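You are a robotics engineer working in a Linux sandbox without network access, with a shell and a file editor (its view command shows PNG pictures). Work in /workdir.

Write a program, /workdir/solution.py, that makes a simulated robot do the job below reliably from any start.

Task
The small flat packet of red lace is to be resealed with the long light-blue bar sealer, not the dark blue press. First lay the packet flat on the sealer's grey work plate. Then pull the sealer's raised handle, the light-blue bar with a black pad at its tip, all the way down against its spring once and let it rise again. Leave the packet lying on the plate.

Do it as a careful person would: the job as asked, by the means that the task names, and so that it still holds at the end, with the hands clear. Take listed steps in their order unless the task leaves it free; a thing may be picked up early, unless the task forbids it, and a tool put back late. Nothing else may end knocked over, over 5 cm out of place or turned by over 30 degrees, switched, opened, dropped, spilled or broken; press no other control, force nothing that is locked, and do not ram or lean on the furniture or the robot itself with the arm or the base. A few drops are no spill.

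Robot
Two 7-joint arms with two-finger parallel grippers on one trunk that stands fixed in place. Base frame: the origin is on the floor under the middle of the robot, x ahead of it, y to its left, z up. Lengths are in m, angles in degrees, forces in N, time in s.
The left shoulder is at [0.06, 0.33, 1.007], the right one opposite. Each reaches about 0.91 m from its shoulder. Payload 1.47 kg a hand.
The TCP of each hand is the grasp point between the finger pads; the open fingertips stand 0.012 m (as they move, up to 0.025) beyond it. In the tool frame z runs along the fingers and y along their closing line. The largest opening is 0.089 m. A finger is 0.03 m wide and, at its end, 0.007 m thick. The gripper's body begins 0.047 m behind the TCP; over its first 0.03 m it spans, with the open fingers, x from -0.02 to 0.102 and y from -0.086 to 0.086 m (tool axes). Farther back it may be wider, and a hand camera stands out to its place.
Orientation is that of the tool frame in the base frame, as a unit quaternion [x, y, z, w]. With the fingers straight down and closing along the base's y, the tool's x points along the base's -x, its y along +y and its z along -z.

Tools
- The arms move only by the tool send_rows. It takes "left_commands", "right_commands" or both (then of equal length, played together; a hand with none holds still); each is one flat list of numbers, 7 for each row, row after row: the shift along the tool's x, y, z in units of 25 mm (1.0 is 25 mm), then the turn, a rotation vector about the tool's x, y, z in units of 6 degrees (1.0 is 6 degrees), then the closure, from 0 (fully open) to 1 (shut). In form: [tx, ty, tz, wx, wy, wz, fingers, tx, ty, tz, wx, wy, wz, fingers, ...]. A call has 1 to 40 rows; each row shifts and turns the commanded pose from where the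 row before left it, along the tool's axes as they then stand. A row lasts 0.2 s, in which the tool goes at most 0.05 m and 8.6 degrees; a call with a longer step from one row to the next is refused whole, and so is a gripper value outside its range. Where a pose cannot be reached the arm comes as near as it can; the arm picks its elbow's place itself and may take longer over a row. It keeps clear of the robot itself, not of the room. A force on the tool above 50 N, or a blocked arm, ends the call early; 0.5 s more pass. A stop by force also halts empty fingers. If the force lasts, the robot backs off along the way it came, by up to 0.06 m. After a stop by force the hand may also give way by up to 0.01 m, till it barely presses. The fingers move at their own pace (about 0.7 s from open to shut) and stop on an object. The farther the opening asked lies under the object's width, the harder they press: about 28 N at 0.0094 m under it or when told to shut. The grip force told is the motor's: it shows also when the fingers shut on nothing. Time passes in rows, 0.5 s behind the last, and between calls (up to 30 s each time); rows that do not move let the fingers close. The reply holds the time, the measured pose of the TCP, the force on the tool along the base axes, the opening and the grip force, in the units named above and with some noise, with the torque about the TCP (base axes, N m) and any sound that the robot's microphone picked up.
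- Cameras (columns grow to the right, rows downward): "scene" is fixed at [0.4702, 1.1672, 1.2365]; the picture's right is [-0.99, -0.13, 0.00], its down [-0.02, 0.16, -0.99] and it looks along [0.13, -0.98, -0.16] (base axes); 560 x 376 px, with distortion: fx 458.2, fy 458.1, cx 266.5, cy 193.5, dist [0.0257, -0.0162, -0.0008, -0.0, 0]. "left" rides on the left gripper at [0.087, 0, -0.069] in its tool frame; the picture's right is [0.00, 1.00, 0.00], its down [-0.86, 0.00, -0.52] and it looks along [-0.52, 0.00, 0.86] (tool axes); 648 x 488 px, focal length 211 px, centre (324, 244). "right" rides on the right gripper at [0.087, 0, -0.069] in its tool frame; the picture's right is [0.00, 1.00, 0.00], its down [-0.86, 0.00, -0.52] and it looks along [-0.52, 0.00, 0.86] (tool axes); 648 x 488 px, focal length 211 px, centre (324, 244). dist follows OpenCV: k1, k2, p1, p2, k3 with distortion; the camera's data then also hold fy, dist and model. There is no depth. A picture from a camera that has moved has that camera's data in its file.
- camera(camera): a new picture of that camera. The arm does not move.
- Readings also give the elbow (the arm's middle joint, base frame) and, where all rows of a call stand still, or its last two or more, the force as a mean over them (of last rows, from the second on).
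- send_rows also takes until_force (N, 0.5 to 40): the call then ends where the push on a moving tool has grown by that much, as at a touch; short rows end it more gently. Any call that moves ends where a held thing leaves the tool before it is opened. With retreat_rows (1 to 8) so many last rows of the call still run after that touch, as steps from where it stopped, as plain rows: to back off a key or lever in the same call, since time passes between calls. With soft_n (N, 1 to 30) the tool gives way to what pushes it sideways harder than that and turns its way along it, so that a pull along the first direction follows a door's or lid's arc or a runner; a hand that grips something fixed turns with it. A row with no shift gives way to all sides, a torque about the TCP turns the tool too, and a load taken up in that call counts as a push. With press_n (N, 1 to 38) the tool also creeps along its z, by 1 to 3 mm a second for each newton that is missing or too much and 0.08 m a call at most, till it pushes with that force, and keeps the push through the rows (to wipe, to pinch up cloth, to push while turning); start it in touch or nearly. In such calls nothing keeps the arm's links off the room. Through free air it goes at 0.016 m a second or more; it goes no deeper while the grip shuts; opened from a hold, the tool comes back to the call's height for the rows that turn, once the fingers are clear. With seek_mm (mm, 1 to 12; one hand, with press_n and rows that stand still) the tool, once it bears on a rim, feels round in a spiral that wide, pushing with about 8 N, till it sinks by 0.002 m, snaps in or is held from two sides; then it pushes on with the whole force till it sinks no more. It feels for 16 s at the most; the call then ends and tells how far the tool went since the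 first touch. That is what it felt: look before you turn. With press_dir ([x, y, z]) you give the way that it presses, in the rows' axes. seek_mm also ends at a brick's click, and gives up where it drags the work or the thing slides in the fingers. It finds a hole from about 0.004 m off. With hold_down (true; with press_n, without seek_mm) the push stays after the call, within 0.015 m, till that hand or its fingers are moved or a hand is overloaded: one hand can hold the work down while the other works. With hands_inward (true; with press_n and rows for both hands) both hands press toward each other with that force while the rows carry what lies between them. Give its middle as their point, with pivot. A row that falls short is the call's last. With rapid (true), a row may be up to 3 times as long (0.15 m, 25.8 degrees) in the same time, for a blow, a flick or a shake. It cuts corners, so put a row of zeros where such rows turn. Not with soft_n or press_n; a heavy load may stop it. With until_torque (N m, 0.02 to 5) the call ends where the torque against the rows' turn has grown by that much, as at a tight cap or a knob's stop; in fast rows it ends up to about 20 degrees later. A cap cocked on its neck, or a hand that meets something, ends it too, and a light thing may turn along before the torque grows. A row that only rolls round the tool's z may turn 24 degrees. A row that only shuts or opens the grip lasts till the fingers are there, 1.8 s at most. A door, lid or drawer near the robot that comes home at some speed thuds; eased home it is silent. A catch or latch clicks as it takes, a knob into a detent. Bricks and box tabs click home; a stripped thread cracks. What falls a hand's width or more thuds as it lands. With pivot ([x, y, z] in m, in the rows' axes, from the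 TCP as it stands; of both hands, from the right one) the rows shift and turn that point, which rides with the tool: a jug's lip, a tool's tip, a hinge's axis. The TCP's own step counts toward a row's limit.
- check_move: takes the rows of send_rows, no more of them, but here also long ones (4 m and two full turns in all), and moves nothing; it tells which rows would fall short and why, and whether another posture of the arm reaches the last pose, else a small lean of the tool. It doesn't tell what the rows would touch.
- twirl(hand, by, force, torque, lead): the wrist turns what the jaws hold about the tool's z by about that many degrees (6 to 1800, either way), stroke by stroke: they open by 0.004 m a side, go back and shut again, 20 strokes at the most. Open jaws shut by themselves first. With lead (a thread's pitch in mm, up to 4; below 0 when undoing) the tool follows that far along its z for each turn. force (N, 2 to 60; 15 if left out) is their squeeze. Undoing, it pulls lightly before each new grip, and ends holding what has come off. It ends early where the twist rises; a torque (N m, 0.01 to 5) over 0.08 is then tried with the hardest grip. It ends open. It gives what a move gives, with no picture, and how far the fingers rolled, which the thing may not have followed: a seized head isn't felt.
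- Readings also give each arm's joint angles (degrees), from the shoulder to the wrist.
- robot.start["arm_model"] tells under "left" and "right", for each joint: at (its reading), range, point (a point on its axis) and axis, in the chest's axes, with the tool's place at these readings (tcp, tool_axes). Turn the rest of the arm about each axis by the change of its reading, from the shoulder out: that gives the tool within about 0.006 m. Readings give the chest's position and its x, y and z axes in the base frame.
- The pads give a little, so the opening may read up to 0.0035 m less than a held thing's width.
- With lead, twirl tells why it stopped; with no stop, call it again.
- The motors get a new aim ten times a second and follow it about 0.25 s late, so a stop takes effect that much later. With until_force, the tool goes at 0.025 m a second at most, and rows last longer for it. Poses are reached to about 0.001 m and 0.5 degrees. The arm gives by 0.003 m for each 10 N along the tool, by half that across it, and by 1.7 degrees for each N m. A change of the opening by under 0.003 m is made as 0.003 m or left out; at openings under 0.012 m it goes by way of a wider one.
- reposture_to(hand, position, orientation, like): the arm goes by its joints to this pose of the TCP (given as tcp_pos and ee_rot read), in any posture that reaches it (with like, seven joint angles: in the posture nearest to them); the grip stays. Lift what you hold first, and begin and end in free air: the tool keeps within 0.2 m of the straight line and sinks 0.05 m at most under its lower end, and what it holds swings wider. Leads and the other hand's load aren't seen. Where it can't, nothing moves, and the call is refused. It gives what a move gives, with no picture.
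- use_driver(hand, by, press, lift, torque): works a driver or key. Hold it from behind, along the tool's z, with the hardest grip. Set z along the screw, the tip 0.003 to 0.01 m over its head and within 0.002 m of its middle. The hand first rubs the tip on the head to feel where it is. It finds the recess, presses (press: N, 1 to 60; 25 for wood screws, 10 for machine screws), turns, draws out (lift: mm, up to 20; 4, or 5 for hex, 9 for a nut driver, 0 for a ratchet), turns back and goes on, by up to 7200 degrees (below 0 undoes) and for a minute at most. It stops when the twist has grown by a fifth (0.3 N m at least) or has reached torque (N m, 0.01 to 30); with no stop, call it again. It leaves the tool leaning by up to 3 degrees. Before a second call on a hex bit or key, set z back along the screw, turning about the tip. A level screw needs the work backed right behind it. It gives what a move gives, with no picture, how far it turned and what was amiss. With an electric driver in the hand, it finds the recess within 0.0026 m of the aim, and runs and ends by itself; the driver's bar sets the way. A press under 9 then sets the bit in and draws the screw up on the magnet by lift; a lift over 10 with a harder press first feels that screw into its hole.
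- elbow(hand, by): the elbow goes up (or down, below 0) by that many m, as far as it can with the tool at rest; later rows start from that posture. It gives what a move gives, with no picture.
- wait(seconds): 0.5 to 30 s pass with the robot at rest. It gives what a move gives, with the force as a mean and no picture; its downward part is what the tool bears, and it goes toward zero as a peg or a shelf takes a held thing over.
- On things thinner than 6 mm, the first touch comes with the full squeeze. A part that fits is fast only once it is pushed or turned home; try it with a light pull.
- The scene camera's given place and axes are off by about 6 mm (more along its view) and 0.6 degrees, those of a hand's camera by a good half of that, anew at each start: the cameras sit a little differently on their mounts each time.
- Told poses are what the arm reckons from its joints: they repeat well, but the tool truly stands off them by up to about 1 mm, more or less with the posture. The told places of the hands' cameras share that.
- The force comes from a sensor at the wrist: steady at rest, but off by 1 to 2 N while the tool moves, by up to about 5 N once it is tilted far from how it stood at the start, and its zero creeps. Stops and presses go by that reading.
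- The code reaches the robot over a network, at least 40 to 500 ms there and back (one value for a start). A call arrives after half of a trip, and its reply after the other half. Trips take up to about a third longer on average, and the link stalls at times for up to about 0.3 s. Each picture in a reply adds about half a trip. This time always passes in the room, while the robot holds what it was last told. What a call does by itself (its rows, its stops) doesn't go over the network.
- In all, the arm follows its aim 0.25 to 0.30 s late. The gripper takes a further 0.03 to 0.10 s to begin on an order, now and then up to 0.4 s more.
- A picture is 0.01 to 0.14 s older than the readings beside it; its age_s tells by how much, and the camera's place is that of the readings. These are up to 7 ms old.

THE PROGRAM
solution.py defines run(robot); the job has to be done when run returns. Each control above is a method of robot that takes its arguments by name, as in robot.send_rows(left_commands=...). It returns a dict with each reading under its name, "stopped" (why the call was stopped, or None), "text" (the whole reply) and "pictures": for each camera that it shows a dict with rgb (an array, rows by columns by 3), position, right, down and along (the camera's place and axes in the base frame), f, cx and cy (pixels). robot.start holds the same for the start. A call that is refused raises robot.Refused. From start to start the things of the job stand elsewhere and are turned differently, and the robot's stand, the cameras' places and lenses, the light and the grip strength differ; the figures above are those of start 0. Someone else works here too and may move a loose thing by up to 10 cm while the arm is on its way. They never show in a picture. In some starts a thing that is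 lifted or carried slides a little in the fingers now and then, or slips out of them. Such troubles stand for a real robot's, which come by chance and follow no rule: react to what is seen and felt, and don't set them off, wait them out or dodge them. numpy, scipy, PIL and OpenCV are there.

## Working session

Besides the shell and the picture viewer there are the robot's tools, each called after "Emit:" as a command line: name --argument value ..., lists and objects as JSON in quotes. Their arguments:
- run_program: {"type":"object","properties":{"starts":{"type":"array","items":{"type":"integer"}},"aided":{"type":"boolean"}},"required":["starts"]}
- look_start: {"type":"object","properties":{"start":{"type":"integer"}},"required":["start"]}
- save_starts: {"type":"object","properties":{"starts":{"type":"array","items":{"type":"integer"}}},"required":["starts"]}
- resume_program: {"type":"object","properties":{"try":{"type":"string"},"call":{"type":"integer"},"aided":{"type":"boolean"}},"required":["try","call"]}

Start 0 reads:
t: 0.0
left_tcp_pos: [0.2665, 0.2858, 1.3033]
left_ee_rot: [0.002, 1.0, 0.001, 0.0]
left_ft_force: [0.0, 0.0, 0.0]
left_wrist_torque: [0.0, 0.0, 0.0]
left_width: 0.0888
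left_gripper_force: 0.1
left_joint angles: [78.1, -37.7, -23.6, 82.2, -19.1, 131.6, -134.1]
left_elbow: [0.0521, 0.4723, 1.2679]
right_tcp_pos: [0.3196, 0.0194, 1.1983]
right_ee_rot: [0.0, 1.0, 0.0, 0.0]
right_ft_force: [0.0, 0.0, 0.0]
right_wrist_torque: [0.0, 0.0, 0.0]
right_width: 0.0888
right_gripper_force: 0.0
right_joint angles: [47.7, -2.7, 5.5, 81.4, 0.3, 101.3, -126.9]
right_elbow: [0.0822, -0.298, 1.302]
chest position: [0.0, 0.0001, 1.007]
chest axes: [[1.0, -0.0004, 0.0], [0.0004, 1.0, 0.0], [0.0, 0.0, 1.0]]
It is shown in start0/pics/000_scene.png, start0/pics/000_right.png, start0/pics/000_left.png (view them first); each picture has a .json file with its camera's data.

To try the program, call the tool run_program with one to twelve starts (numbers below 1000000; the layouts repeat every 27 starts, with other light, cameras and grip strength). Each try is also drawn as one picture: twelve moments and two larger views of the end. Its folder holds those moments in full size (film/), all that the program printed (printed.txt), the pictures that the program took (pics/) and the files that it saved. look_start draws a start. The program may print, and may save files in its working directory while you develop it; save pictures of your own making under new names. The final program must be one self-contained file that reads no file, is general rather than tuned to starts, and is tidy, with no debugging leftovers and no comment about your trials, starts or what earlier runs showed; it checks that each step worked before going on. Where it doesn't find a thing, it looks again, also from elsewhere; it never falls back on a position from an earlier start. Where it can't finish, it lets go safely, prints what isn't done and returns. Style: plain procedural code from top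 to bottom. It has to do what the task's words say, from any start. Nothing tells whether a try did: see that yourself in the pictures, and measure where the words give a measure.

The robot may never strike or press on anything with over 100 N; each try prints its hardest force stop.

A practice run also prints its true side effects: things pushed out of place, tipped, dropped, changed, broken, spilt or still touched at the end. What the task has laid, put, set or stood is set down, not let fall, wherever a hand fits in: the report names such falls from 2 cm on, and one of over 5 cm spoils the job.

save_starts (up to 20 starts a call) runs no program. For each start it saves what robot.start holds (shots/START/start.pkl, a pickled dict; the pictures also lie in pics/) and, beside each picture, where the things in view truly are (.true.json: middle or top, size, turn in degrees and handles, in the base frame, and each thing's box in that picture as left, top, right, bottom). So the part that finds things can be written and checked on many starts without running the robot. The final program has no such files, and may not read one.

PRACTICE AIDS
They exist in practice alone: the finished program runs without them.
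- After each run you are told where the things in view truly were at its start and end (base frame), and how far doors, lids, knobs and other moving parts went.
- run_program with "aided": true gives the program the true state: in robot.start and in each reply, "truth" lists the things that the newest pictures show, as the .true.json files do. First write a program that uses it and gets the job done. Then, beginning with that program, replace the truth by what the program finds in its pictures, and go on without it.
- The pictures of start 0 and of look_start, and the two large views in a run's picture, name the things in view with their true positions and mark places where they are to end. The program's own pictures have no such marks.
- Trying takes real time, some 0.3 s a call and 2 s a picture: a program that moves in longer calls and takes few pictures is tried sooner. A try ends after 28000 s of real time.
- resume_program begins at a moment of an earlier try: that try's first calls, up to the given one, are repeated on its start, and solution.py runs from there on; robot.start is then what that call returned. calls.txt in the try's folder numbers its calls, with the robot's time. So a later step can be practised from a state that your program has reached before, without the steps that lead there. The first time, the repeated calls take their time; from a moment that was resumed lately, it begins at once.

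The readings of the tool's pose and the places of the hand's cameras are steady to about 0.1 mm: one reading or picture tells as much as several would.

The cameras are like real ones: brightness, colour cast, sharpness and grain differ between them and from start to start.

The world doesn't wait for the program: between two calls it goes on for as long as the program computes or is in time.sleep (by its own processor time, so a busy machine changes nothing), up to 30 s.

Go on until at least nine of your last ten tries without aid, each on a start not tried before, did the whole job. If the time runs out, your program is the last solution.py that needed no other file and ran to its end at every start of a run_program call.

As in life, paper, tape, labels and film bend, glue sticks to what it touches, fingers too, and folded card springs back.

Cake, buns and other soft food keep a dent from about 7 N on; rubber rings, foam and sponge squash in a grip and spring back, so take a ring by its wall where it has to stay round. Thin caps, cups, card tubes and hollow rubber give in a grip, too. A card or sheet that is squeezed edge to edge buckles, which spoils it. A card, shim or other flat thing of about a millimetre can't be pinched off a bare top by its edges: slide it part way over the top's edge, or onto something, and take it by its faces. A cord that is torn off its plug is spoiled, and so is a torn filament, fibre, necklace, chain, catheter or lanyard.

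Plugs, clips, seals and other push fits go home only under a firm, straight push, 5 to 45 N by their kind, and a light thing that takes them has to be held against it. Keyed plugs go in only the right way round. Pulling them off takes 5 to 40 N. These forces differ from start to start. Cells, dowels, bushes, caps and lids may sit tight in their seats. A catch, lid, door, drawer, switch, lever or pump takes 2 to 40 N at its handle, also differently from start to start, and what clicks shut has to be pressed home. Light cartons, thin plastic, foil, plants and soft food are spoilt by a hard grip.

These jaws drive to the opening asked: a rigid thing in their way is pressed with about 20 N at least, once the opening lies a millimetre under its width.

```bash
cd /workdir; ls -laR . | head -50; cat start0/pics/*.json
```

```text
.:
total 16
drwxr-xr-x  4 agent agent 4096 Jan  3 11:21 .
drwxr-xr-x 22 root  root  4096 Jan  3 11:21 ..
drwxr-xr-x  2 agent agent 4096 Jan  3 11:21 pics
drwxr-xr-x  3 agent agent 4096 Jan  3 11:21 start0

./pics:
total 8
drwxr-xr-x 2 agent agent 4096 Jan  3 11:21 .
drwxr-xr-x 4 agent agent 4096 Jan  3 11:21 ..

./start0:
total 12
drwxr-xr-x 3 agent agent 4096 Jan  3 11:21 .
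drwxr-xr-x 4 agent agent 4096 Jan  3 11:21 ..
drwxr-xr-x 2 agent agent 4096 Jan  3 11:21 pics

./start0/pics:
total 1264
drwxr-xr-x 2 agent agent   4096 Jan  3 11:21 .
drwxr-xr-x 3 agent agent   4096 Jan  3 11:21 ..
-rw-r--r-- 1 agent agent    196 Jan  1  1970 000_left.json
-rw-r--r-- 1 agent agent 442334 Jan  1  1970 000_left.png
-rw-r--r-- 1 agent agent    195 Jan  1  1970 000_right.json
-rw-r--r-- 1 agent agent 493306 Jan  1  1970 000_right.png
-rw-r--r-- 1 agent agent    275 Jan  1  1970 000_scene.json
-rw-r--r-- 1 agent agent 334099 Jan  1  1970 000_scene.png
{"position": [0.1798, 0.2853, 1.3722], "right": [0.0051, 1.0, 0.0021], "down": [0.8567, -0.0056, 0.5158], "along": [0.5158, -0.0009, -0.8567], "f": 210.6, "cx": 324.0, "cy": 244.0, "age_s": 0.017}{"position": [0.232, 0.0201, 1.2682], "right": [0.0015, 1.0, 0.0005], "down": [0.8562, -0.0016, 0.5165], "along": [0.5166, -0.0004, -0.8562], "f": 210.6, "cx": 324.0, "cy": 244.0, "age_s": 0.013}{"position": [0.4702, 1.1672, 1.2365], "right": [-0.9909, -0.1349, 0.0], "down": [-0.0222, 0.163, -0.9864], "along": [0.1331, -0.9774, -0.1645], "f": 458.2, "cx": 266.5, "cy": 193.5, "fy": 458.1, "dist": [0.0257, -0.0162, -0.0008, -0.0, 0], "model": "radial", "age_s": 0.086}
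```

View /workdir/start0/pics/000_scene.png

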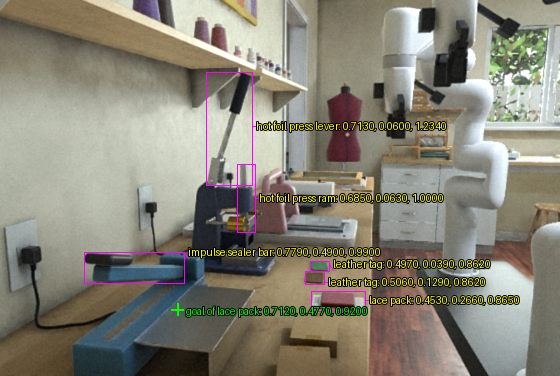

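View /workdir/start0/pics/000_right.png

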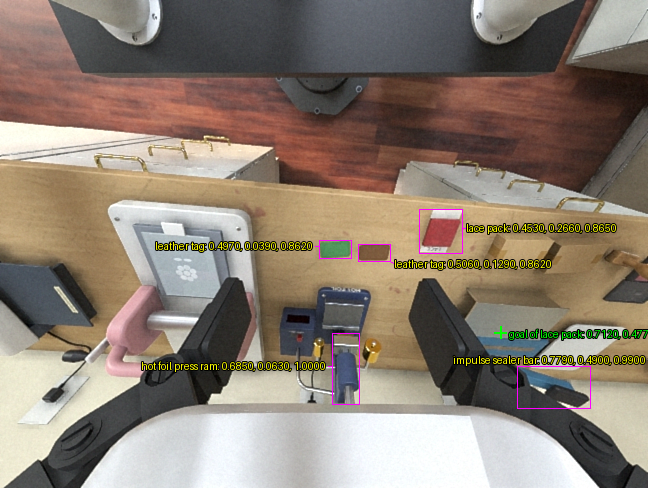

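View /workdir/start0/pics/000_left.png

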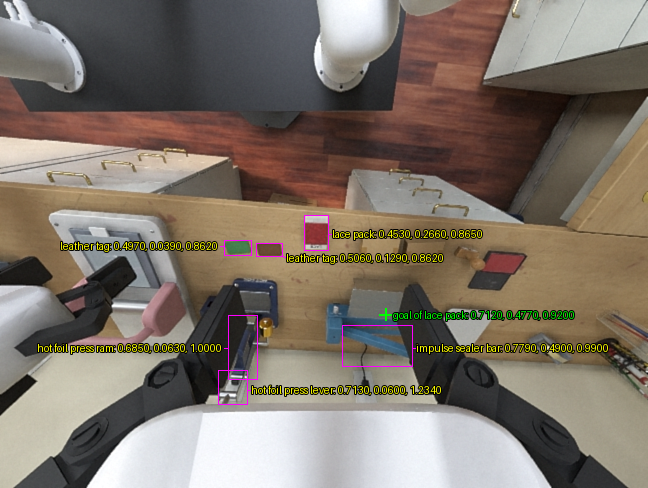

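Emit:
save_starts --starts '[0,1,2,3,4,5,6,7,8,9,10,11,12,13,14,15,16,17,18,19]'

```text
shots/0: start.pkl, pics/000_scene.true.json, pics/000_right.true.json, pics/000_left.true.json
shots/1: start.pkl, pics/000_scene.true.json, pics/000_right.true.json, pics/000_left.true.json
shots/2: start.pkl, pics/000_scene.true.json, pics/000_right.true.json, pics/000_left.true.json
shots/3: start.pkl, pics/000_scene.true.json, pics/000_right.true.json, pics/000_left.true.json
shots/4: start.pkl, pics/000_scene.true.json, pics/000_right.true.json, pics/000_left.true.json
shots/5: start.pkl, pics/000_scene.true.json, pics/000_right.true.json, pics/000_left.true.json
shots/6: start.pkl, pics/000_scene.true.json, pics/000_right.true.json, pics/000_left.true.json
shots/7: start.pkl, pics/000_scene.true.json, pics/000_right.true.json, pics/000_left.true.json
shots/8: start.pkl, pics/000_scene.true.json, pics/000_right.true.json, pics/000_left.true.json
shots/9: start.pkl, pics/000_scene.true.json, pics/000_right.true.json, pics/000_left.true.json
shots/10: start.pkl, pics/000_scene.true.json, pics/000_right.true.json, pics/000_left.true.json
shots/11: start.pkl, pics/000_scene.true.json, pics/000_right.true.json, pics/000_left.true.json
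shots/12: start.pkl, pics/000_scene.true.json, pics/000_right.true.json, pics/000_left.true.json
shots/13: start.pkl, pics/000_scene.true.json, pics/000_right.true.json, pics/000_left.true.json
shots/14: start.pkl, pics/000_scene.true.json, pics/000_right.true.json, pics/000_left.true.json
shots/15: start.pkl, pics/000_scene.true.json, pics/000_right.true.json, pics/000_left.true.json
shots/16: start.pkl, pics/000_scene.true.json, pics/000_right.true.json, pics/000_left.true.json
shots/17: start.pkl, pics/000_scene.true.json, pics/000_right.true.json, pics/000_left.true.json
shots/18: start.pkl, pics/000_scene.true.json, pics/000_right.true.json, pics/000_left.true.json
shots/19: start.pkl, pics/000_scene.true.json, pics/000_right.true.json, pics/000_left.true.json
```

Emit:
look_start --start 1

```text
t: 0.0
left_tcp_pos: [0.2643, 0.3801, 1.2561]
left_ee_rot: [-0.001, 1.0, 0.0, -0.001]
left_ft_force: [0.0, 0.0, 0.0]
left_wrist_torque: [0.0, 0.0, 0.0]
left_width: 0.0888
left_gripper_force: 0.2
left_joint angles: [-51.6, -39.5, 15.3, 97.9, 11.2, 120.2, 146.1]
left_elbow: [-0.021, 0.2061, 1.265]
right_tcp_pos: [0.3182, 0.0383, 1.1981]
right_ee_rot: [0.0, 1.0, 0.0, 0.0]
right_ft_force: [0.0, 0.0, 0.0]
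right_wrist_torque: [0.0, 0.0, 0.0]
right_width: 0.0888
right_gripper_force: 0.0
right_joint angles: [49.9, 0.3, 5.1, 78.0, 0.0, 101.7, -125.0]
right_elbow: [0.091, -0.2858, 1.3]
chest position: [-0.0001, -0.0001, 1.007]
chest axes: [[1.0, 0.0, 0.0], [0.0, 1.0, 0.0], [0.0, 0.0, 1.0]]
pictures: runs/002_start1/pics/000_scene.png, runs/002_start1/pics/000_right.png, runs/002_start1/pics/000_left.png
```

Emit:
save_starts --starts '[20,21,22,23,24,25,26]'

```text
shots/20: start.pkl, pics/000_scene.true.json, pics/000_right.true.json, pics/000_left.true.json
shots/21: start.pkl, pics/000_scene.true.json, pics/000_right.true.json, pics/000_left.true.json
shots/22: start.pkl, pics/000_scene.true.json, pics/000_right.true.json, pics/000_left.true.json
shots/23: start.pkl, pics/000_scene.true.json, pics/000_right.true.json, pics/000_left.true.json
shots/24: start.pkl, pics/000_scene.true.json, pics/000_right.true.json, pics/000_left.true.json
shots/25: start.pkl, pics/000_scene.true.json, pics/000_right.true.json, pics/000_left.true.json
shots/26: start.pkl, pics/000_scene.true.json, pics/000_right.true.json, pics/000_left.true.json
```

```bash
cd /workdir; ls shots/0 shots/0/pics; cat shots/0/pics/*.true.json; python3 -c "
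import pickle
s=pickle.load(open('shots/0/start.pkl','rb'))
for k,v in s.items():
    if k!='pictures': print(k,':',v)
for k,v in s['pictures'].items(): print(k,{a:b for a,b in v.items() if a!='rgb'})
"; nproc; python3 -c "import cv2,scipy,numpy;print(cv2.__version__,scipy.__version__,numpy.__version__)"
```

```text
shots/0:
pics
start.pkl

shots/0/pics:
000_left.json
000_left.png
000_left.true.json
000_right.json
000_right.png
000_right.true.json
000_scene.json
000_scene.png
000_scene.true.json
{"time_s": 0.0, "things": [{"name": "lace pack", "centre": [0.453, 0.266, 0.865], "size": [0.064, 0.104, 0.011], "yaw": -92.0, "tilt": 0, "foot_top_z": [0.86, 0.871], "box": [304, 215, 328, 250]}, {"name": "sealer jaw", "top": [0.712, 0.477, 0.92], "size": [0.2, 0.17], "yaw": -95.0}, {"name": "impulse sealer bar", "centre": [0.779, 0.49, 0.99], "handles": [[0.786, 0.568, 1.041]], "moves": "turns", "axis": [-1.0, 0.09, 0.0], "pivot": [0.765, 0.337, 0.94], "now": -0.0, "shut_open": [0.0, 18.0], "box": [342, 325, 412, 366]}, {"name": "leather tag", "centre": [0.497, 0.039, 0.862], "size": [0.07, 0.044, 0.004], "yaw": -85.0, "tilt": 0, "foot_top_z": [0.86, 0.864], "box": [224, 240, 251, 255]}, {"name": "hot foil press lever", "centre": [0.713, 0.06, 1.234], "handles": [[0.692, 0.062, 1.293]], "moves": "turns", "axis": [-0.09, -1.0, 0.0], "pivot": [0.765, 0.055, 1.08], "now": -0.0, "shut_open": [0.0, 62.0], "box": [218, 370, 247, 404]}, {"name": "leather tag", "centre": [0.506, 0.129, 0.862], "size": [0.07, 0.044, 0.004], "yaw": -90.0, "tilt": 0, "foot_top_z": [0.86, 0.864], "box": [256, 243, 282, 256]}, {"name": "hot foil press ram", "centre": [0.685, 0.063, 1.0], "moves": "slides", "axis": [0.0, 0.0, -1.0], "now": -0.0, "shut_open": [-0.002, 0.058], "box": [228, 315, 257, 379]}]}{"time_s":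 0.0, "things": [{"name": "lace pack", "centre": [0.453, 0.266, 0.865], "size": [0.064, 0.104, 0.011], "yaw": -92.0, "tilt": 0, "foot_top_z": [0.86, 0.871], "box": [419, 209, 462, 253]}, {"name": "sealer jaw", "top": [0.712, 0.477, 0.92], "size": [0.2, 0.17], "yaw": -95.0}, {"name": "impulse sealer bar", "centre": [0.779, 0.49, 0.99], "handles": [[0.786, 0.568, 1.041]], "moves": "turns", "axis": [-1.0, 0.09, 0.0], "pivot": [0.765, 0.337, 0.94], "now": -0.0, "shut_open": [0.0, 18.0], "box": [517, 366, 590, 408]}, {"name": "leather tag", "centre": [0.497, 0.039, 0.862], "size": [0.07, 0.044, 0.004], "yaw": -85.0, "tilt": 0, "foot_top_z": [0.86, 0.864], "box": [319, 240, 351, 258]}, {"name": "hot foil press lever", "centre": [0.713, 0.06, 1.234], "handles": [[0.692, 0.062, 1.293]], "moves": "turns", "axis": [-0.09, -1.0, 0.0], "pivot": [0.765, 0.055, 1.08], "now": -0.0, "shut_open": [0.0, 62.0]}, {"name": "leather tag", "centre": [0.506, 0.129, 0.862], "size": [0.07, 0.044, 0.004], "yaw": -90.0, "tilt": 0, "foot_top_z": [0.86, 0.864], "box": [358, 244, 390, 261]}, {"name": "hot foil press ram", "centre": [0.685, 0.063, 1.0], "moves": "slides", "axis": [0.0, 0.0, -1.0], "now": -0.0, "shut_open": [-0.002, 0.058], "box": [332, 333, 359, 404]}]}{"time_s": 0.0, "things": [{"name": "lace pack", "centre": [0.453, 0.266, 0.865], "size": [0.064, 0.104, 0.011], "yaw": -92.0, "tilt": 0, "foot_top_z": [0.86, 0.871], "box": [311, 291, 365, 311]}, {"name": "sealer jaw", "top": [0.712, 0.477, 0.92], "size": [0.2, 0.17], "yaw": -95.0}, {"name": "impulse sealer bar", "centre": [0.779, 0.49, 0.99], "handles": [[0.786, 0.568, 1.041]], "moves": "turns", "axis": [-1.0, 0.09, 0.0], "pivot": [0.765, 0.337, 0.94], "now": -0.0, "shut_open": [0.0, 18.0], "box": [84, 252, 184, 283]}, {"name": "leather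 tag", "centre": [0.497, 0.039, 0.862], "size": [0.07, 0.044, 0.004], "yaw": -85.0, "tilt": 0, "foot_top_z": [0.86, 0.864], "box": [310, 261, 329, 271]}, {"name": "hot foil press lever", "centre": [0.713, 0.06, 1.234], "handles": [[0.692, 0.062, 1.293]], "moves": "turns", "axis": [-0.09, -1.0, 0.0], "pivot": [0.765, 0.055, 1.08], "now": -0.0, "shut_open": [0.0, 62.0], "box": [206, 72, 252, 185]}, {"name": "leather tag", "centre": [0.506, 0.129, 0.862], "size": [0.07, 0.044, 0.004], "yaw": -90.0, "tilt": 0, "foot_top_z": [0.86, 0.864], "box": [305, 271, 324, 284]}, {"name": "hot foil press ram", "centre": [0.685, 0.063, 1.0], "moves": "slides", "axis": [0.0, 0.0, -1.0], "now": -0.0, "shut_open": [-0.002, 0.058], "box": [237, 164, 255, 232]}]}stopped : None
text : t: 0.0
left_tcp_pos: [0.2665, 0.2858, 1.3033]
left_ee_rot: [0.002, 1.0, 0.001, 0.0]
left_ft_force: [0.0, 0.0, 0.0]
left_wrist_torque: [0.0, 0.0, 0.0]
left_width: 0.0888
left_gripper_force: 0.1
left_joint angles: [78.1, -37.7, -23.6, 82.2, -19.1, 131.6, -134.1]
left_elbow: [0.0521, 0.4723, 1.2679]
right_tcp_pos: [0.3196, 0.0194, 1.1983]
right_ee_rot: [0.0, 1.0, 0.0, 0.0]
right_ft_force: [0.0, 0.0, 0.0]
right_wrist_torque: [0.0, 0.0, 0.0]
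right_width: 0.0888
right_gripper_force: 0.0
right_joint angles: [47.7, -2.7, 5.5, 81.4, 0.3, 101.3, -126.9]
right_elbow: [0.0822, -0.298, 1.302]
chest position: [0.0, 0.0001, 1.007]
chest axes: [[1.0, -0.0004, 0.0], [0.0004, 1.0, 0.0], [0.0, 0.0, 1.0]]
t : 0.0
left_tcp_pos : [0.2665, 0.2858, 1.3033]
left_ee_rot : [0.002, 1.0, 0.001, 0.0]
left_ft_force : [0.0, 0.0, 0.0]
left_wrist_torque : [0.0, 0.0, 0.0]
left_width : 0.0888
left_gripper_force : 0.1
left_joint angles : [78.1, -37.7, -23.6, 82.2, -19.1, 131.6, -134.1]
left_elbow : [0.0521, 0.4723, 1.2679]
right_tcp_pos : [0.3196, 0.0194, 1.1983]
right_ee_rot : [0.0, 1.0, 0.0, 0.0]
right_ft_force : [0.0, 0.0, 0.0]
right_wrist_torque : [0.0, 0.0, 0.0]
right_width : 0.0888
right_gripper_force : 0.0
right_joint angles : [47.7, -2.7, 5.5, 81.4, 0.3, 101.3, -126.9]
right_elbow : [0.0822, -0.298, 1.302]
chest position : [0.0, 0.0001, 1.007]
chest axes : [[1.0, -0.0004, 0.0], [0.0004, 1.0, 0.0], [0.0, 0.0, 1.0]]
arm_model : {'left': {'at': [78.08, -37.72, -23.56, 82.21, -19.14, 131.61, -134.08], 'range': [[-175.0, 175.0], [-116.0, 118.0], [-175.0, 175.0], [-3.0, 181.0], [-175.0, 175.0], [-95.0, 178.0], [-175.0, 175.0]], 'point': [[0.06, 0.33, 0.0], [0.06, 0.33, 0.0], [0.023, 0.5054, 0.2318], [0.0514, 0.4725, 0.2612], [0.2136, 0.3401, 0.5431], [0.2136, 0.3401, 0.5431], [0.2663, 0.2855, 0.446]], 'axis': [[0.0, 0.0, -1.0], [0.9784, 0.2065, 0.0], [0.1264, -0.5986, -0.791], [0.8316, 0.4987, -0.2446], [-0.5187, 0.5399, -0.6629], [0.7205, 0.6934, 0.001], [0.0004, -0.0018, 1.0]], 'slides': [False, False, False, False, False, False, False], 'tcp': [0.2663, 0.2858, 0.2962], 'tool_axes': [[-1.0, 0.0031, 0.0004], [0.0031, 1.0, 0.0018], [-0.0004, 0.0018, -1.0]]}, 'right': {'at': [47.66, -2.73, 5.47, 81.43, 0.27, 101.27, -126.87], 'range': [[-175.0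, 175.0], [-116.0, 118.0], [-175.0, 175.0], [-3.0, 181.0], [-175.0, 175.0], [-95.0, 178.0], [-175.0, 175.0]], 'point': [[0.06, -0.33, 0.0], [0.06, -0.33, 0.0], [0.0506, -0.3403, 0.2927], [0.0821, -0.2984, 0.2952], [0.274, -0.0415, 0.4382], [0.274, -0.0415, 0.4382], [0.3196, 0.0194, 0.3412]], 'axis': [[0.0, 0.0, 1.0], [-0.7391, 0.6736, 0.0], [-0.0321, -0.0352, 0.9989], [-0.7999, 0.6002, -0.0045], [0.5879, 0.7849, 0.1958], [-0.8004, 0.5995, 0.0], [0.0002, 0.0002, -1.0]], 'slides': [False, False, False, False, False, False, False], 'tcp': [0.3196, 0.0194, 0.1914], 'tool_axes': [[-1.0, -0.0006, -0.0002], [-0.0006, 1.0, 0.0002], [0.0002, 0.0002, -1.0]]}}
scene {'position': array([0.4702, 1.1672, 1.2365]), 'right': array([-0.9909, -0.1349,  0.    ]), 'down': array([-0.0222,  0.163 , -0.9864]), 'along': array([ 0.1331, -0.9774, -0.1645]), 'f': 458.2, 'cx': 266.5, 'cy': 193.5, 'fy': 458.1, 'dist': array([ 0.0257, -0.0162, -0.0008, -0.    ,  0.    ]), 'model': 'radial', 'age_s': 0.086}
right {'position': array([0.232 , 0.0201, 1.2682]), 'right': array([1.5e-03, 1.0e+00, 5.0e-04]), 'down': array([ 0.8562, -0.0016,  0.5165]), 'along': array([ 5.166e-01, -4.000e-04, -8.562e-01]), 'f': 210.6, 'cx': 324.0, 'cy': 244.0, 'age_s': 0.013}
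left {'position': array([0.1798, 0.2853, 1.3722]), 'right': array([0.0051, 1.    , 0.0021]), 'down': array([ 0.8567, -0.0056,  0.5158]), 'along': array([ 0.5158, -0.0009, -0.8567]), 'f': 210.6, 'cx': 324.0, 'cy': 244.0, 'age_s': 0.017}
2
4.12.0 1.16.1 2.3.5
```

View /workdir/runs/002_start1/pics/000_scene.png

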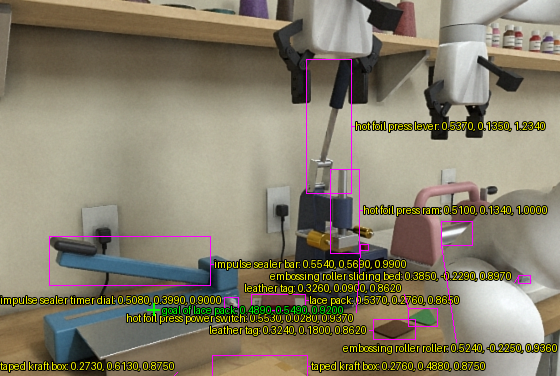

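```bash
cd /workdir; cat > tab.py <<'E'
import json,glob,pickle,numpy as np
for s in range(27):
    T={}
    seen={}
    for c in ['scene','left','right']:
        for t in json.load(open(f'shots/{s}/pics/000_{c}.true.json'))['things']:
            T.setdefault(t['name'],t)
            if 'box' in t: seen.setdefault(t['name'],[]).append(c[0])
    st=pickle.load(open(f'shots/{s}/start.pkl','rb'))
    p=T.get('lace pack');j=T.get('sealer jaw');b=T.get('impulse sealer bar');l=T.get('hot foil press lever')
    print(s,'pack',p and (p['centre'],p['size'],p['yaw'],''.join(seen.get('lace pack',[]))),'jaw',j and (j['top'],j['size'],j['yaw']))
    print('    bar',b and (b['handles'],b['pivot'],b['axis'],b['shut_open'],''.join(seen.get('impulse sealer bar',[]))),'lever',l and l['handles'])
    print('    L',st['left_tcp_pos'],st['left_joint angles'],'R',st['right_tcp_pos'],'scene',st['pictures']['scene']['position'],st['pictures']['scene']['rgb'].shape,st['pictures']['left']['f'],st['pictures']['left']['rgb'].shape)
E
python3 tab.py
```

```text
0 pack ([0.453, 0.266, 0.865], [0.064, 0.104, 0.011], -92.0, 'slr') jaw ([0.712, 0.477, 0.92], [0.2, 0.17], -95.0)
    bar ([[0.786, 0.568, 1.041]], [0.765, 0.337, 0.94], [-1.0, 0.09, 0.0], [0.0, 18.0], 'slr') lever [[0.692, 0.062, 1.293]]
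    L [0.2665, 0.2858, 1.3033] [78.1, -37.7, -23.6, 82.2, -19.1, 131.6, -134.1] R [0.3196, 0.0194, 1.1983] scene [0.4702 1.1672 1.2365] (376, 560, 3) 210.6 (488, 648, 3)
1 pack ([0.537, 0.276, 0.865], [0.064, 0.104, 0.011], -35.0, 'slr') jaw ([0.489, 0.549, 0.92], [0.2, 0.17], -89.0)
    bar ([[0.552, 0.648, 1.041]], [0.558, 0.416, 0.94], [-1.0, -0.03, 0.0], [0.0, 18.0], 'slr') lever [[0.517, 0.135, 1.293]]
    L [0.2643, 0.3801, 1.2561] [-51.6, -39.5, 15.3, 97.9, 11.2, 120.2, 146.1] R [0.3182, 0.0383, 1.1981] scene [-0.2458  0.8216  1.2329] (376, 560, 3) 210.6 (488, 648, 3)
2 pack ([0.495, 0.228, 0.865], [0.064, 0.104, 0.011], 10.0, 'slr') jaw ([0.521, 0.514, 0.92], [0.2, 0.17], -92.0)
    bar ([[0.589, 0.61, 1.041]], [0.582, 0.377, 0.94], [-1.0, 0.03, 0.0], [0.0, 18.0], 'slr') lever [[0.525, 0.099, 1.293]]
    L [0.2732, 0.2801, 1.2459] [66.6, -43.1, -21.0, 99.5, -16.5, 120.6, -137.9] R [0.3186, 0.0333, 1.1983] scene [-0.462   1.0735  1.2789] (376, 560, 3) 210.6 (488, 648, 3)
3 pack ([0.607, 0.283, 0.865], [0.064, 0.104, 0.011], -172.0, 'slr') jaw ([0.471, 0.55, 0.92], [0.2, 0.17], -87.0)
    bar ([[0.532, 0.65, 1.041]], [0.542, 0.418, 0.94], [-1.0, -0.05, 0.0], [0.0, 18.0], 'slr') lever [[0.507, 0.136, 1.293]]
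    L [0.2668, 0.2864, 1.2833] [79.1, -41.8, -23.4, 88.5, -19.9, 129.0, -131.7] R [0.3207, 0.018, 1.1975] scene [-0.1196  0.9249  1.2396] (376, 560, 3) 210.6 (488, 648, 3)
4 pack ([0.297, 0.234, 0.865], [0.064, 0.104, 0.011], -73.0, 'slr') jaw ([0.495, 0.509, 0.92], [0.2, 0.17], -87.0)
    bar ([[0.555, 0.609, 1.041]], [0.567, 0.377, 0.94], [-1.0, -0.05, 0.0], [0.0, 18.0], 'slr') lever [[0.533, 0.095, 1.293]]
    L [0.2374, 0.3112, 1.3133] [63.0, -37.8, -18.0, 81.7, -15.2, 133.8, -142.0] R [0.3197, 0.0041, 1.2426] scene [-0.321   1.2397  1.5152] (376, 560, 3) 210.6 (488, 648, 3)
5 pack ([0.541, 0.31, 0.865], [0.064, 0.104, 0.011], -11.0, 'slr') jaw ([0.493, 0.563, 0.92], [0.2, 0.17], -83.0)
    bar ([[0.546, 0.667, 1.041]], [0.573, 0.437, 0.94], [-0.99, -0.11, 0.0], [0.0, 18.0], 'slr') lever [[0.557, 0.153, 1.293]]
    L [0.2627, 0.2903, 1.3132] [54.3, -31.9, -17.3, 80.3, -11.8, 129.8, -148.2] R [0.3173, 0.0428, 1.1978] scene [-0.2025  0.8729  1.3074] (376, 560, 3) 210.6 (488, 648, 3)
6 pack ([0.31, 0.323, 0.865], [0.064, 0.104, 0.011], -125.0, 'slr') jaw ([0.577, 0.478, 0.92], [0.2, 0.17], -94.0)
    bar ([[0.649, 0.57, 1.041]], [0.632, 0.339, 0.94], [-1.0, 0.07, 0.0], [0.0, 18.0], 'slr') lever [[0.563, 0.063, 1.293]]
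    L [0.3318, 0.4059, 1.2295] [-52.5, -31.5, 20.5, 98.5, 11.3, 111.0, 149.2] R [0.3204, 0.0075, 1.198] scene [0.1051 1.1013 1.3136] (376, 560, 3) 210.6 (488, 648, 3)
7 pack ([0.304, 0.312, 0.865], [0.064, 0.104, 0.011], -128.0, 'slr') jaw ([0.555, 0.495, 0.92], [0.2, 0.17], -94.0)
    bar ([[0.626, 0.588, 1.041]], [0.611, 0.356, 0.94], [-1.0, 0.06, 0.0], [0.0, 18.0], 'slr') lever [[0.545, 0.079, 1.293]]
    L [0.2012, 0.2491, 1.3283] [58.6, -33.0, -9.5, 78.2, -7.2, 134.2, -134.5] R [0.3202, 0.0123, 1.1986] scene [ 0.4696 -0.5209  1.3737] (376, 560, 3) 210.6 (488, 648, 3)
8 pack ([0.493, 0.303, 0.865], [0.064, 0.104, 0.011], -95.0, 'slr') jaw ([0.537, 0.566, 0.92], [0.2, 0.17], -86.0)
    bar ([[0.595, 0.668, 1.041]], [0.612, 0.436, 0.94], [-1.0, -0.07, 0.0], [0.0, 18.0], 'slr') lever [[0.584, 0.154, 1.293]]
    L [0.2663, 0.3784, 1.3045] [-66.2, -34.5, 20.7, 82.5, 14.9, 129.3, 140.7] R [0.3201, 0.0104, 1.2203] scene [-0.0201  0.9693  1.4492] (376, 560, 3) 210.6 (488, 648, 3)
9 pack ([0.279, 0.299, 0.865], [0.064, 0.104, 0.011], 16.0, 'slr') jaw ([0.523, 0.532, 0.92], [0.2, 0.17], -87.0)
    bar ([[0.583, 0.632, 1.041]], [0.595, 0.4, 0.94], [-1.0, -0.05, 0.0], [0.0, 18.0], 'slr') lever [[0.56, 0.118, 1.293]]
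    L [0.1991, 0.251, 1.3193] [56.8, -34.9, -8.7, 81.6, -6.8, 132.8, -135.0] R [0.3179, 0.0406, 1.1979] scene [-0.5001  1.1402  1.4549] (376, 560, 3) 210.6 (488, 648, 3)
10 pack ([0.671, 0.276, 0.865], [0.064, 0.104, 0.011], 115.0, 'slr') jaw ([0.665, 0.576, 0.92], [0.2, 0.17], -85.0)
    bar ([[0.722, 0.678, 1.041]], [0.741, 0.447, 0.94], [-1.0, -0.08, 0.0], [0.0, 18.0], 'slr') lever [[0.715, 0.164, 1.293]]
    L [0.2895, 0.3613, 1.2816] [-66.0, -37.0, 23.9, 87.9, 17.4, 125.3, 143.8] R [0.3199, 0.0179, 1.1983] scene [-0.2643  0.6763  1.3041] (376, 560, 3) 210.6 (488, 648, 3)
11 pack ([0.471, 0.302, 0.865], [0.064, 0.104, 0.011], 96.0, 'slr') jaw ([0.495, 0.525, 0.92], [0.2, 0.17], -88.0)
    bar ([[0.556, 0.625, 1.041]], [0.565, 0.393, 0.94], [-1.0, -0.04, 0.0], [0.0, 18.0], 'slr') lever [[0.529, 0.111, 1.293]]
    L [0.3179, 0.4516, 1.2505] [-51.9, -26.4, 15.5, 92.1, 7.5, 113.7, 145.1] R [0.3161, 0.051, 1.1978] scene [0.0085 1.0015 1.3469] (376, 560, 3) 210.6 (488, 648, 3)
12 pack ([0.802, 0.208, 0.865], [0.064, 0.104, 0.011], 21.0, 'sl') jaw ([0.641, 0.503, 0.92], [0.2, 0.17], -94.0)
    bar ([[0.713, 0.595, 1.041]], [0.696, 0.363, 0.94], [-1.0, 0.07, 0.0], [0.0, 18.0], 'sl') lever [[0.628, 0.088, 1.293]]
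    L [0.2674, 0.2858, 1.2234] [64.4, -46.8, -20.2, 105.9, -16.6, 118.1, -137.7] R [0.3447, -0.4027, 1.1987] scene [0.6154 1.0282 1.4755] (376, 560, 3) 210.6 (488, 648, 3)
13 pack ([0.599, 0.174, 0.865], [0.064, 0.104, 0.011], -23.0, 'slr') jaw ([0.575, 0.46, 0.92], [0.2, 0.17], -93.0)
    bar ([[0.645, 0.553, 1.041]], [0.632, 0.321, 0.94], [-1.0, 0.06, 0.0], [0.0, 18.0], 'sl') lever None
    L [0.2562, 0.3854, 1.2389] [-65.1, -45.2, 18.4, 102.7, 15.1, 120.1, 135.8] R [0.345, -0.402, 1.1979] scene [-0.3402  0.6517  1.3509] (376, 560, 3) 210.6 (488, 648, 3)
14 pack ([0.606, 0.181, 0.865], [0.064, 0.104, 0.011], -87.0, 'slr') jaw ([0.554, 0.491, 0.92], [0.2, 0.17], -92.0)
    bar ([[0.623, 0.586, 1.041]], [0.614, 0.353, 0.94], [-1.0, 0.04, 0.0], [0.0, 18.0], 'slr') lever [[0.557, 0.075, 1.293]]
    L [0.2898, 0.3601, 1.2247] [-62.0, -44.7, 22.7, 104.1, 17.9, 116.8, 143.2] R [0.3191, 0.0302, 1.1976] scene [-0.1374  0.8152  1.3194] (376, 560, 3) 210.6 (488, 648, 3)
15 pack ([0.394, 0.273, 0.865], [0.064, 0.104, 0.011], -101.0, 'slr') jaw ([0.576, 0.437, 0.92], [0.2, 0.17], -96.0)
    bar ([[0.651, 0.527, 1.041]], [0.627, 0.296, 0.94], [-0.99, 0.1, 0.0], [0.0, 18.0], 'slr') lever [[0.551, 0.023, 1.293]]
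    L [0.2501, 0.3014, 1.2933] [70.3, -40.9, -20.2, 87.1, -17.3, 130.7, -136.7] R [0.3171, 0.0458, 1.1982] scene [0.401  1.0597 1.4311] (376, 560, 3) 210.6 (488, 648, 3)
16 pack ([0.306, 0.258, 0.865], [0.064, 0.104, 0.011], 16.0, 'slr') jaw ([0.515, 0.442, 0.92], [0.2, 0.17], -93.0)
    bar ([[0.585, 0.535, 1.041]], [0.573, 0.304, 0.94], [-1.0, 0.05, 0.0], [0.0, 18.0], 'slr') lever [[0.511, 0.026, 1.293]]
    L [0.2685, 0.4145, 1.2267] [-53.8, -40.2, 14.1, 104.8, 10.0, 114.2, 141.2] R [0.3202, 0.0159, 1.1987] scene [-0.3963  1.09    1.5658] (376, 560, 3) 210.6 (488, 648, 3)
17 pack ([0.52, 0.256, 0.865], [0.064, 0.104, 0.011], 109.0, 'slr') jaw ([0.457, 0.493, 0.92], [0.2, 0.17], -87.0)
    bar ([[0.517, 0.594, 1.041]], [0.529, 0.362, 0.94], [-1.0, -0.06, 0.0], [0.0, 18.0], 'slr') lever [[0.497, 0.08, 1.293]]
    L [0.2545, 0.2972, 1.2604] [79.7, -48.0, -21.9, 96.0, -20.6, 128.1, -128.7] R [0.3199, 0.0105, 1.1982] scene [0.0761 1.0048 1.3599] (376, 560, 3) 210.6 (488, 648, 3)
18 pack ([0.308, 0.349, 0.865], [0.064, 0.104, 0.011], -9.0, 'slr') jaw ([0.5, 0.562, 0.92], [0.2, 0.17], -85.0)
    bar ([[0.556, 0.664, 1.041]], [0.576, 0.433, 0.94], [-1.0, -0.08, 0.0], [0.0, 18.0], 'slr') lever [[0.552, 0.15, 1.293]]
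    L [0.2728, 0.409, 1.2419] [-43.0, -36.8, 10.4, 100.8, 6.8, 115.4, 148.3] R [0.3147, 0.0598, 1.2318] scene [-0.5576  1.0849  1.4231] (376, 560, 3) 210.6 (488, 648, 3)
19 pack ([0.371, 0.307, 0.865], [0.064, 0.104, 0.011], -19.0, 'slr') jaw ([0.589, 0.497, 0.92], [0.2, 0.17], -91.0)
    bar ([[0.656, 0.593, 1.041]], [0.652, 0.36, 0.94], [-1.0, 0.02, 0.0], [0.0, 18.0], 'slr') lever [[0.598, 0.081, 1.293]]
    L [0.2012, 0.2493, 1.3215] [54.4, -34.0, -8.1, 80.7, -6.2, 132.8, -136.5] R [0.32, 0.0209, 1.1981] scene [0.0151 1.0441 1.3154] (376, 560, 3) 210.6 (488, 648, 3)
20 pack ([0.545, 0.351, 0.865], [0.064, 0.104, 0.011], 50.0, 'slr') jaw ([0.518, 0.606, 0.92], [0.2, 0.17], -87.0)
    bar ([[0.578, 0.707, 1.041]], [0.59, 0.475, 0.94], [-1.0, -0.05, 0.0], [0.0, 18.0], 'slr') lever [[0.557, 0.193, 1.293]]
    L [0.2037, 0.2471, 1.3188] [54.4, -34.0, -8.2, 81.5, -6.2, 132.1, -136.6] R [0.3197, 0.0168, 1.1982] scene [-0.071   1.0869  1.2705] (376, 560, 3) 210.6 (488, 648, 3)
21 pack ([0.67, 0.272, 0.865], [0.064, 0.104, 0.011], -65.0, 'slr') jaw ([0.473, 0.516, 0.92], [0.2, 0.17], -88.0)
    bar ([[0.534, 0.616, 1.041]], [0.543, 0.384, 0.94], [-1.0, -0.04, 0.0], [0.0, 18.0], 'slr') lever [[0.506, 0.102, 1.293]]
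    L [0.2461, 0.3043, 1.2934] [59.9, -39.4, -17.6, 87.9, -14.4, 129.3, -143.1] R [0.3189, 0.0292, 1.1978] scene [0.1871 1.0524 1.2978] (376, 560, 3) 210.6 (488, 648, 3)
22 pack ([0.297, 0.236, 0.865], [0.064, 0.104, 0.011], 97.0, 'slr') jaw ([0.468, 0.51, 0.92], [0.2, 0.17], -87.0)
    bar ([[0.528, 0.61, 1.041]], [0.541, 0.378, 0.94], [-1.0, -0.05, 0.0], [0.0, 18.0], 'slr') lever [[0.507, 0.096, 1.293]]
    L [0.2772, 0.3715, 1.306] [-67.2, -33.6, 22.8, 80.9, 16.0, 129.4, 142.5] R [0.3155, 0.0544, 1.1984] scene [ 0.4319 -0.5055  1.228 ] (376, 560, 3) 210.6 (488, 648, 3)
23 pack ([0.397, 0.206, 0.865], [0.064, 0.104, 0.011], 10.0, 'slr') jaw ([0.599, 0.457, 0.92], [0.2, 0.17], -94.0)
    bar ([[0.671, 0.55, 1.041]], [0.655, 0.318, 0.94], [-1.0, 0.07, 0.0], [0.0, 18.0], 'slr') lever [[0.589, 0.042, 1.293]]
    L [0.2937, 0.3574, 1.2574] [-66.8, -40.9, 24.6, 94.6, 18.8, 122.1, 142.5] R [0.3173, 0.0431, 1.1981] scene [-0.3639  1.0647  1.5519] (376, 560, 3) 210.6 (488, 648, 3)
24 pack ([0.342, 0.321, 0.865], [0.064, 0.104, 0.011], -101.0, 'slr') jaw ([0.532, 0.528, 0.92], [0.2, 0.17], -88.0)
    bar ([[0.594, 0.628, 1.041]], [0.601, 0.395, 0.94], [-1.0, -0.03, 0.0], [0.0, 18.0], 'slr') lever [[0.561, 0.114, 1.293]]
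    L [0.3161, 0.4035, 1.3003] [-68.4, -26.8, 27.1, 78.5, 14.5, 124.9, 144.5] R [0.3172, 0.0406, 1.198] scene [-0.267   0.8468  1.3257] (376, 560, 3) 210.6 (488, 648, 3)
25 pack ([0.356, 0.244, 0.865], [0.064, 0.104, 0.011], 143.0, 'slr') jaw ([0.49, 0.51, 0.92], [0.2, 0.17], -87.0)
    bar ([[0.551, 0.61, 1.041]], [0.562, 0.378, 0.94], [-1.0, -0.05, 0.0], [0.0, 18.0], 'slr') lever [[0.527, 0.096, 1.293]]
    L [0.2517, 0.3, 1.2821] [78.4, -44.5, -21.6, 89.9, -19.9, 130.8, -130.6] R [0.3205, 0.0112, 1.2504] scene [0.2633 1.0847 1.4443] (376, 560, 3) 210.6 (488, 648, 3)
26 pack ([0.301, 0.344, 0.865], [0.064, 0.104, 0.011], 129.0, 'slr') jaw ([0.511, 0.525, 0.92], [0.2, 0.17], -90.0)
    bar ([[0.576, 0.622, 1.041]], [0.575, 0.389, 0.94], [-1.0, 0.0, 0.0], [0.0, 18.0], 'slr') lever [[0.527, 0.11, 1.293]]
    L [0.1759, 0.2682, 1.3274] [58.9, -37.0, -7.9, 79.9, -7.1, 136.8, -132.7] R [0.319, 0.0163, 1.242] scene [ 0.4807 -0.4952  1.3878] (376, 560, 3) 210.6 (488, 648, 3)
```

```bash
cd /workdir; mkdir -p view; cat > mont.py <<'E'
import pickle,numpy as np,cv2,sys
for cam in ['scene','left','right']:
    for g in range(3):
        ims=[]
        for s in range(g*9,g*9+9):
            st=pickle.load(open(f'shots/{s}/start.pkl','rb'))
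            im=cv2.resize(st['pictures'][cam]['rgb'][:,:,::-1],(648,488 if cam!='scene' else 435)).copy()
            cv2.putText(im,str(s),(5,25),0,1,(0,255,255),2)
            ims.append(im)
        cv2.imwrite(f'view/{cam}{g}.png',np.vstack([np.hstack(ims[i*3:i*3+3]) for i in range(3)]))
E
python3 mont.py
```

```text
(no output)
```

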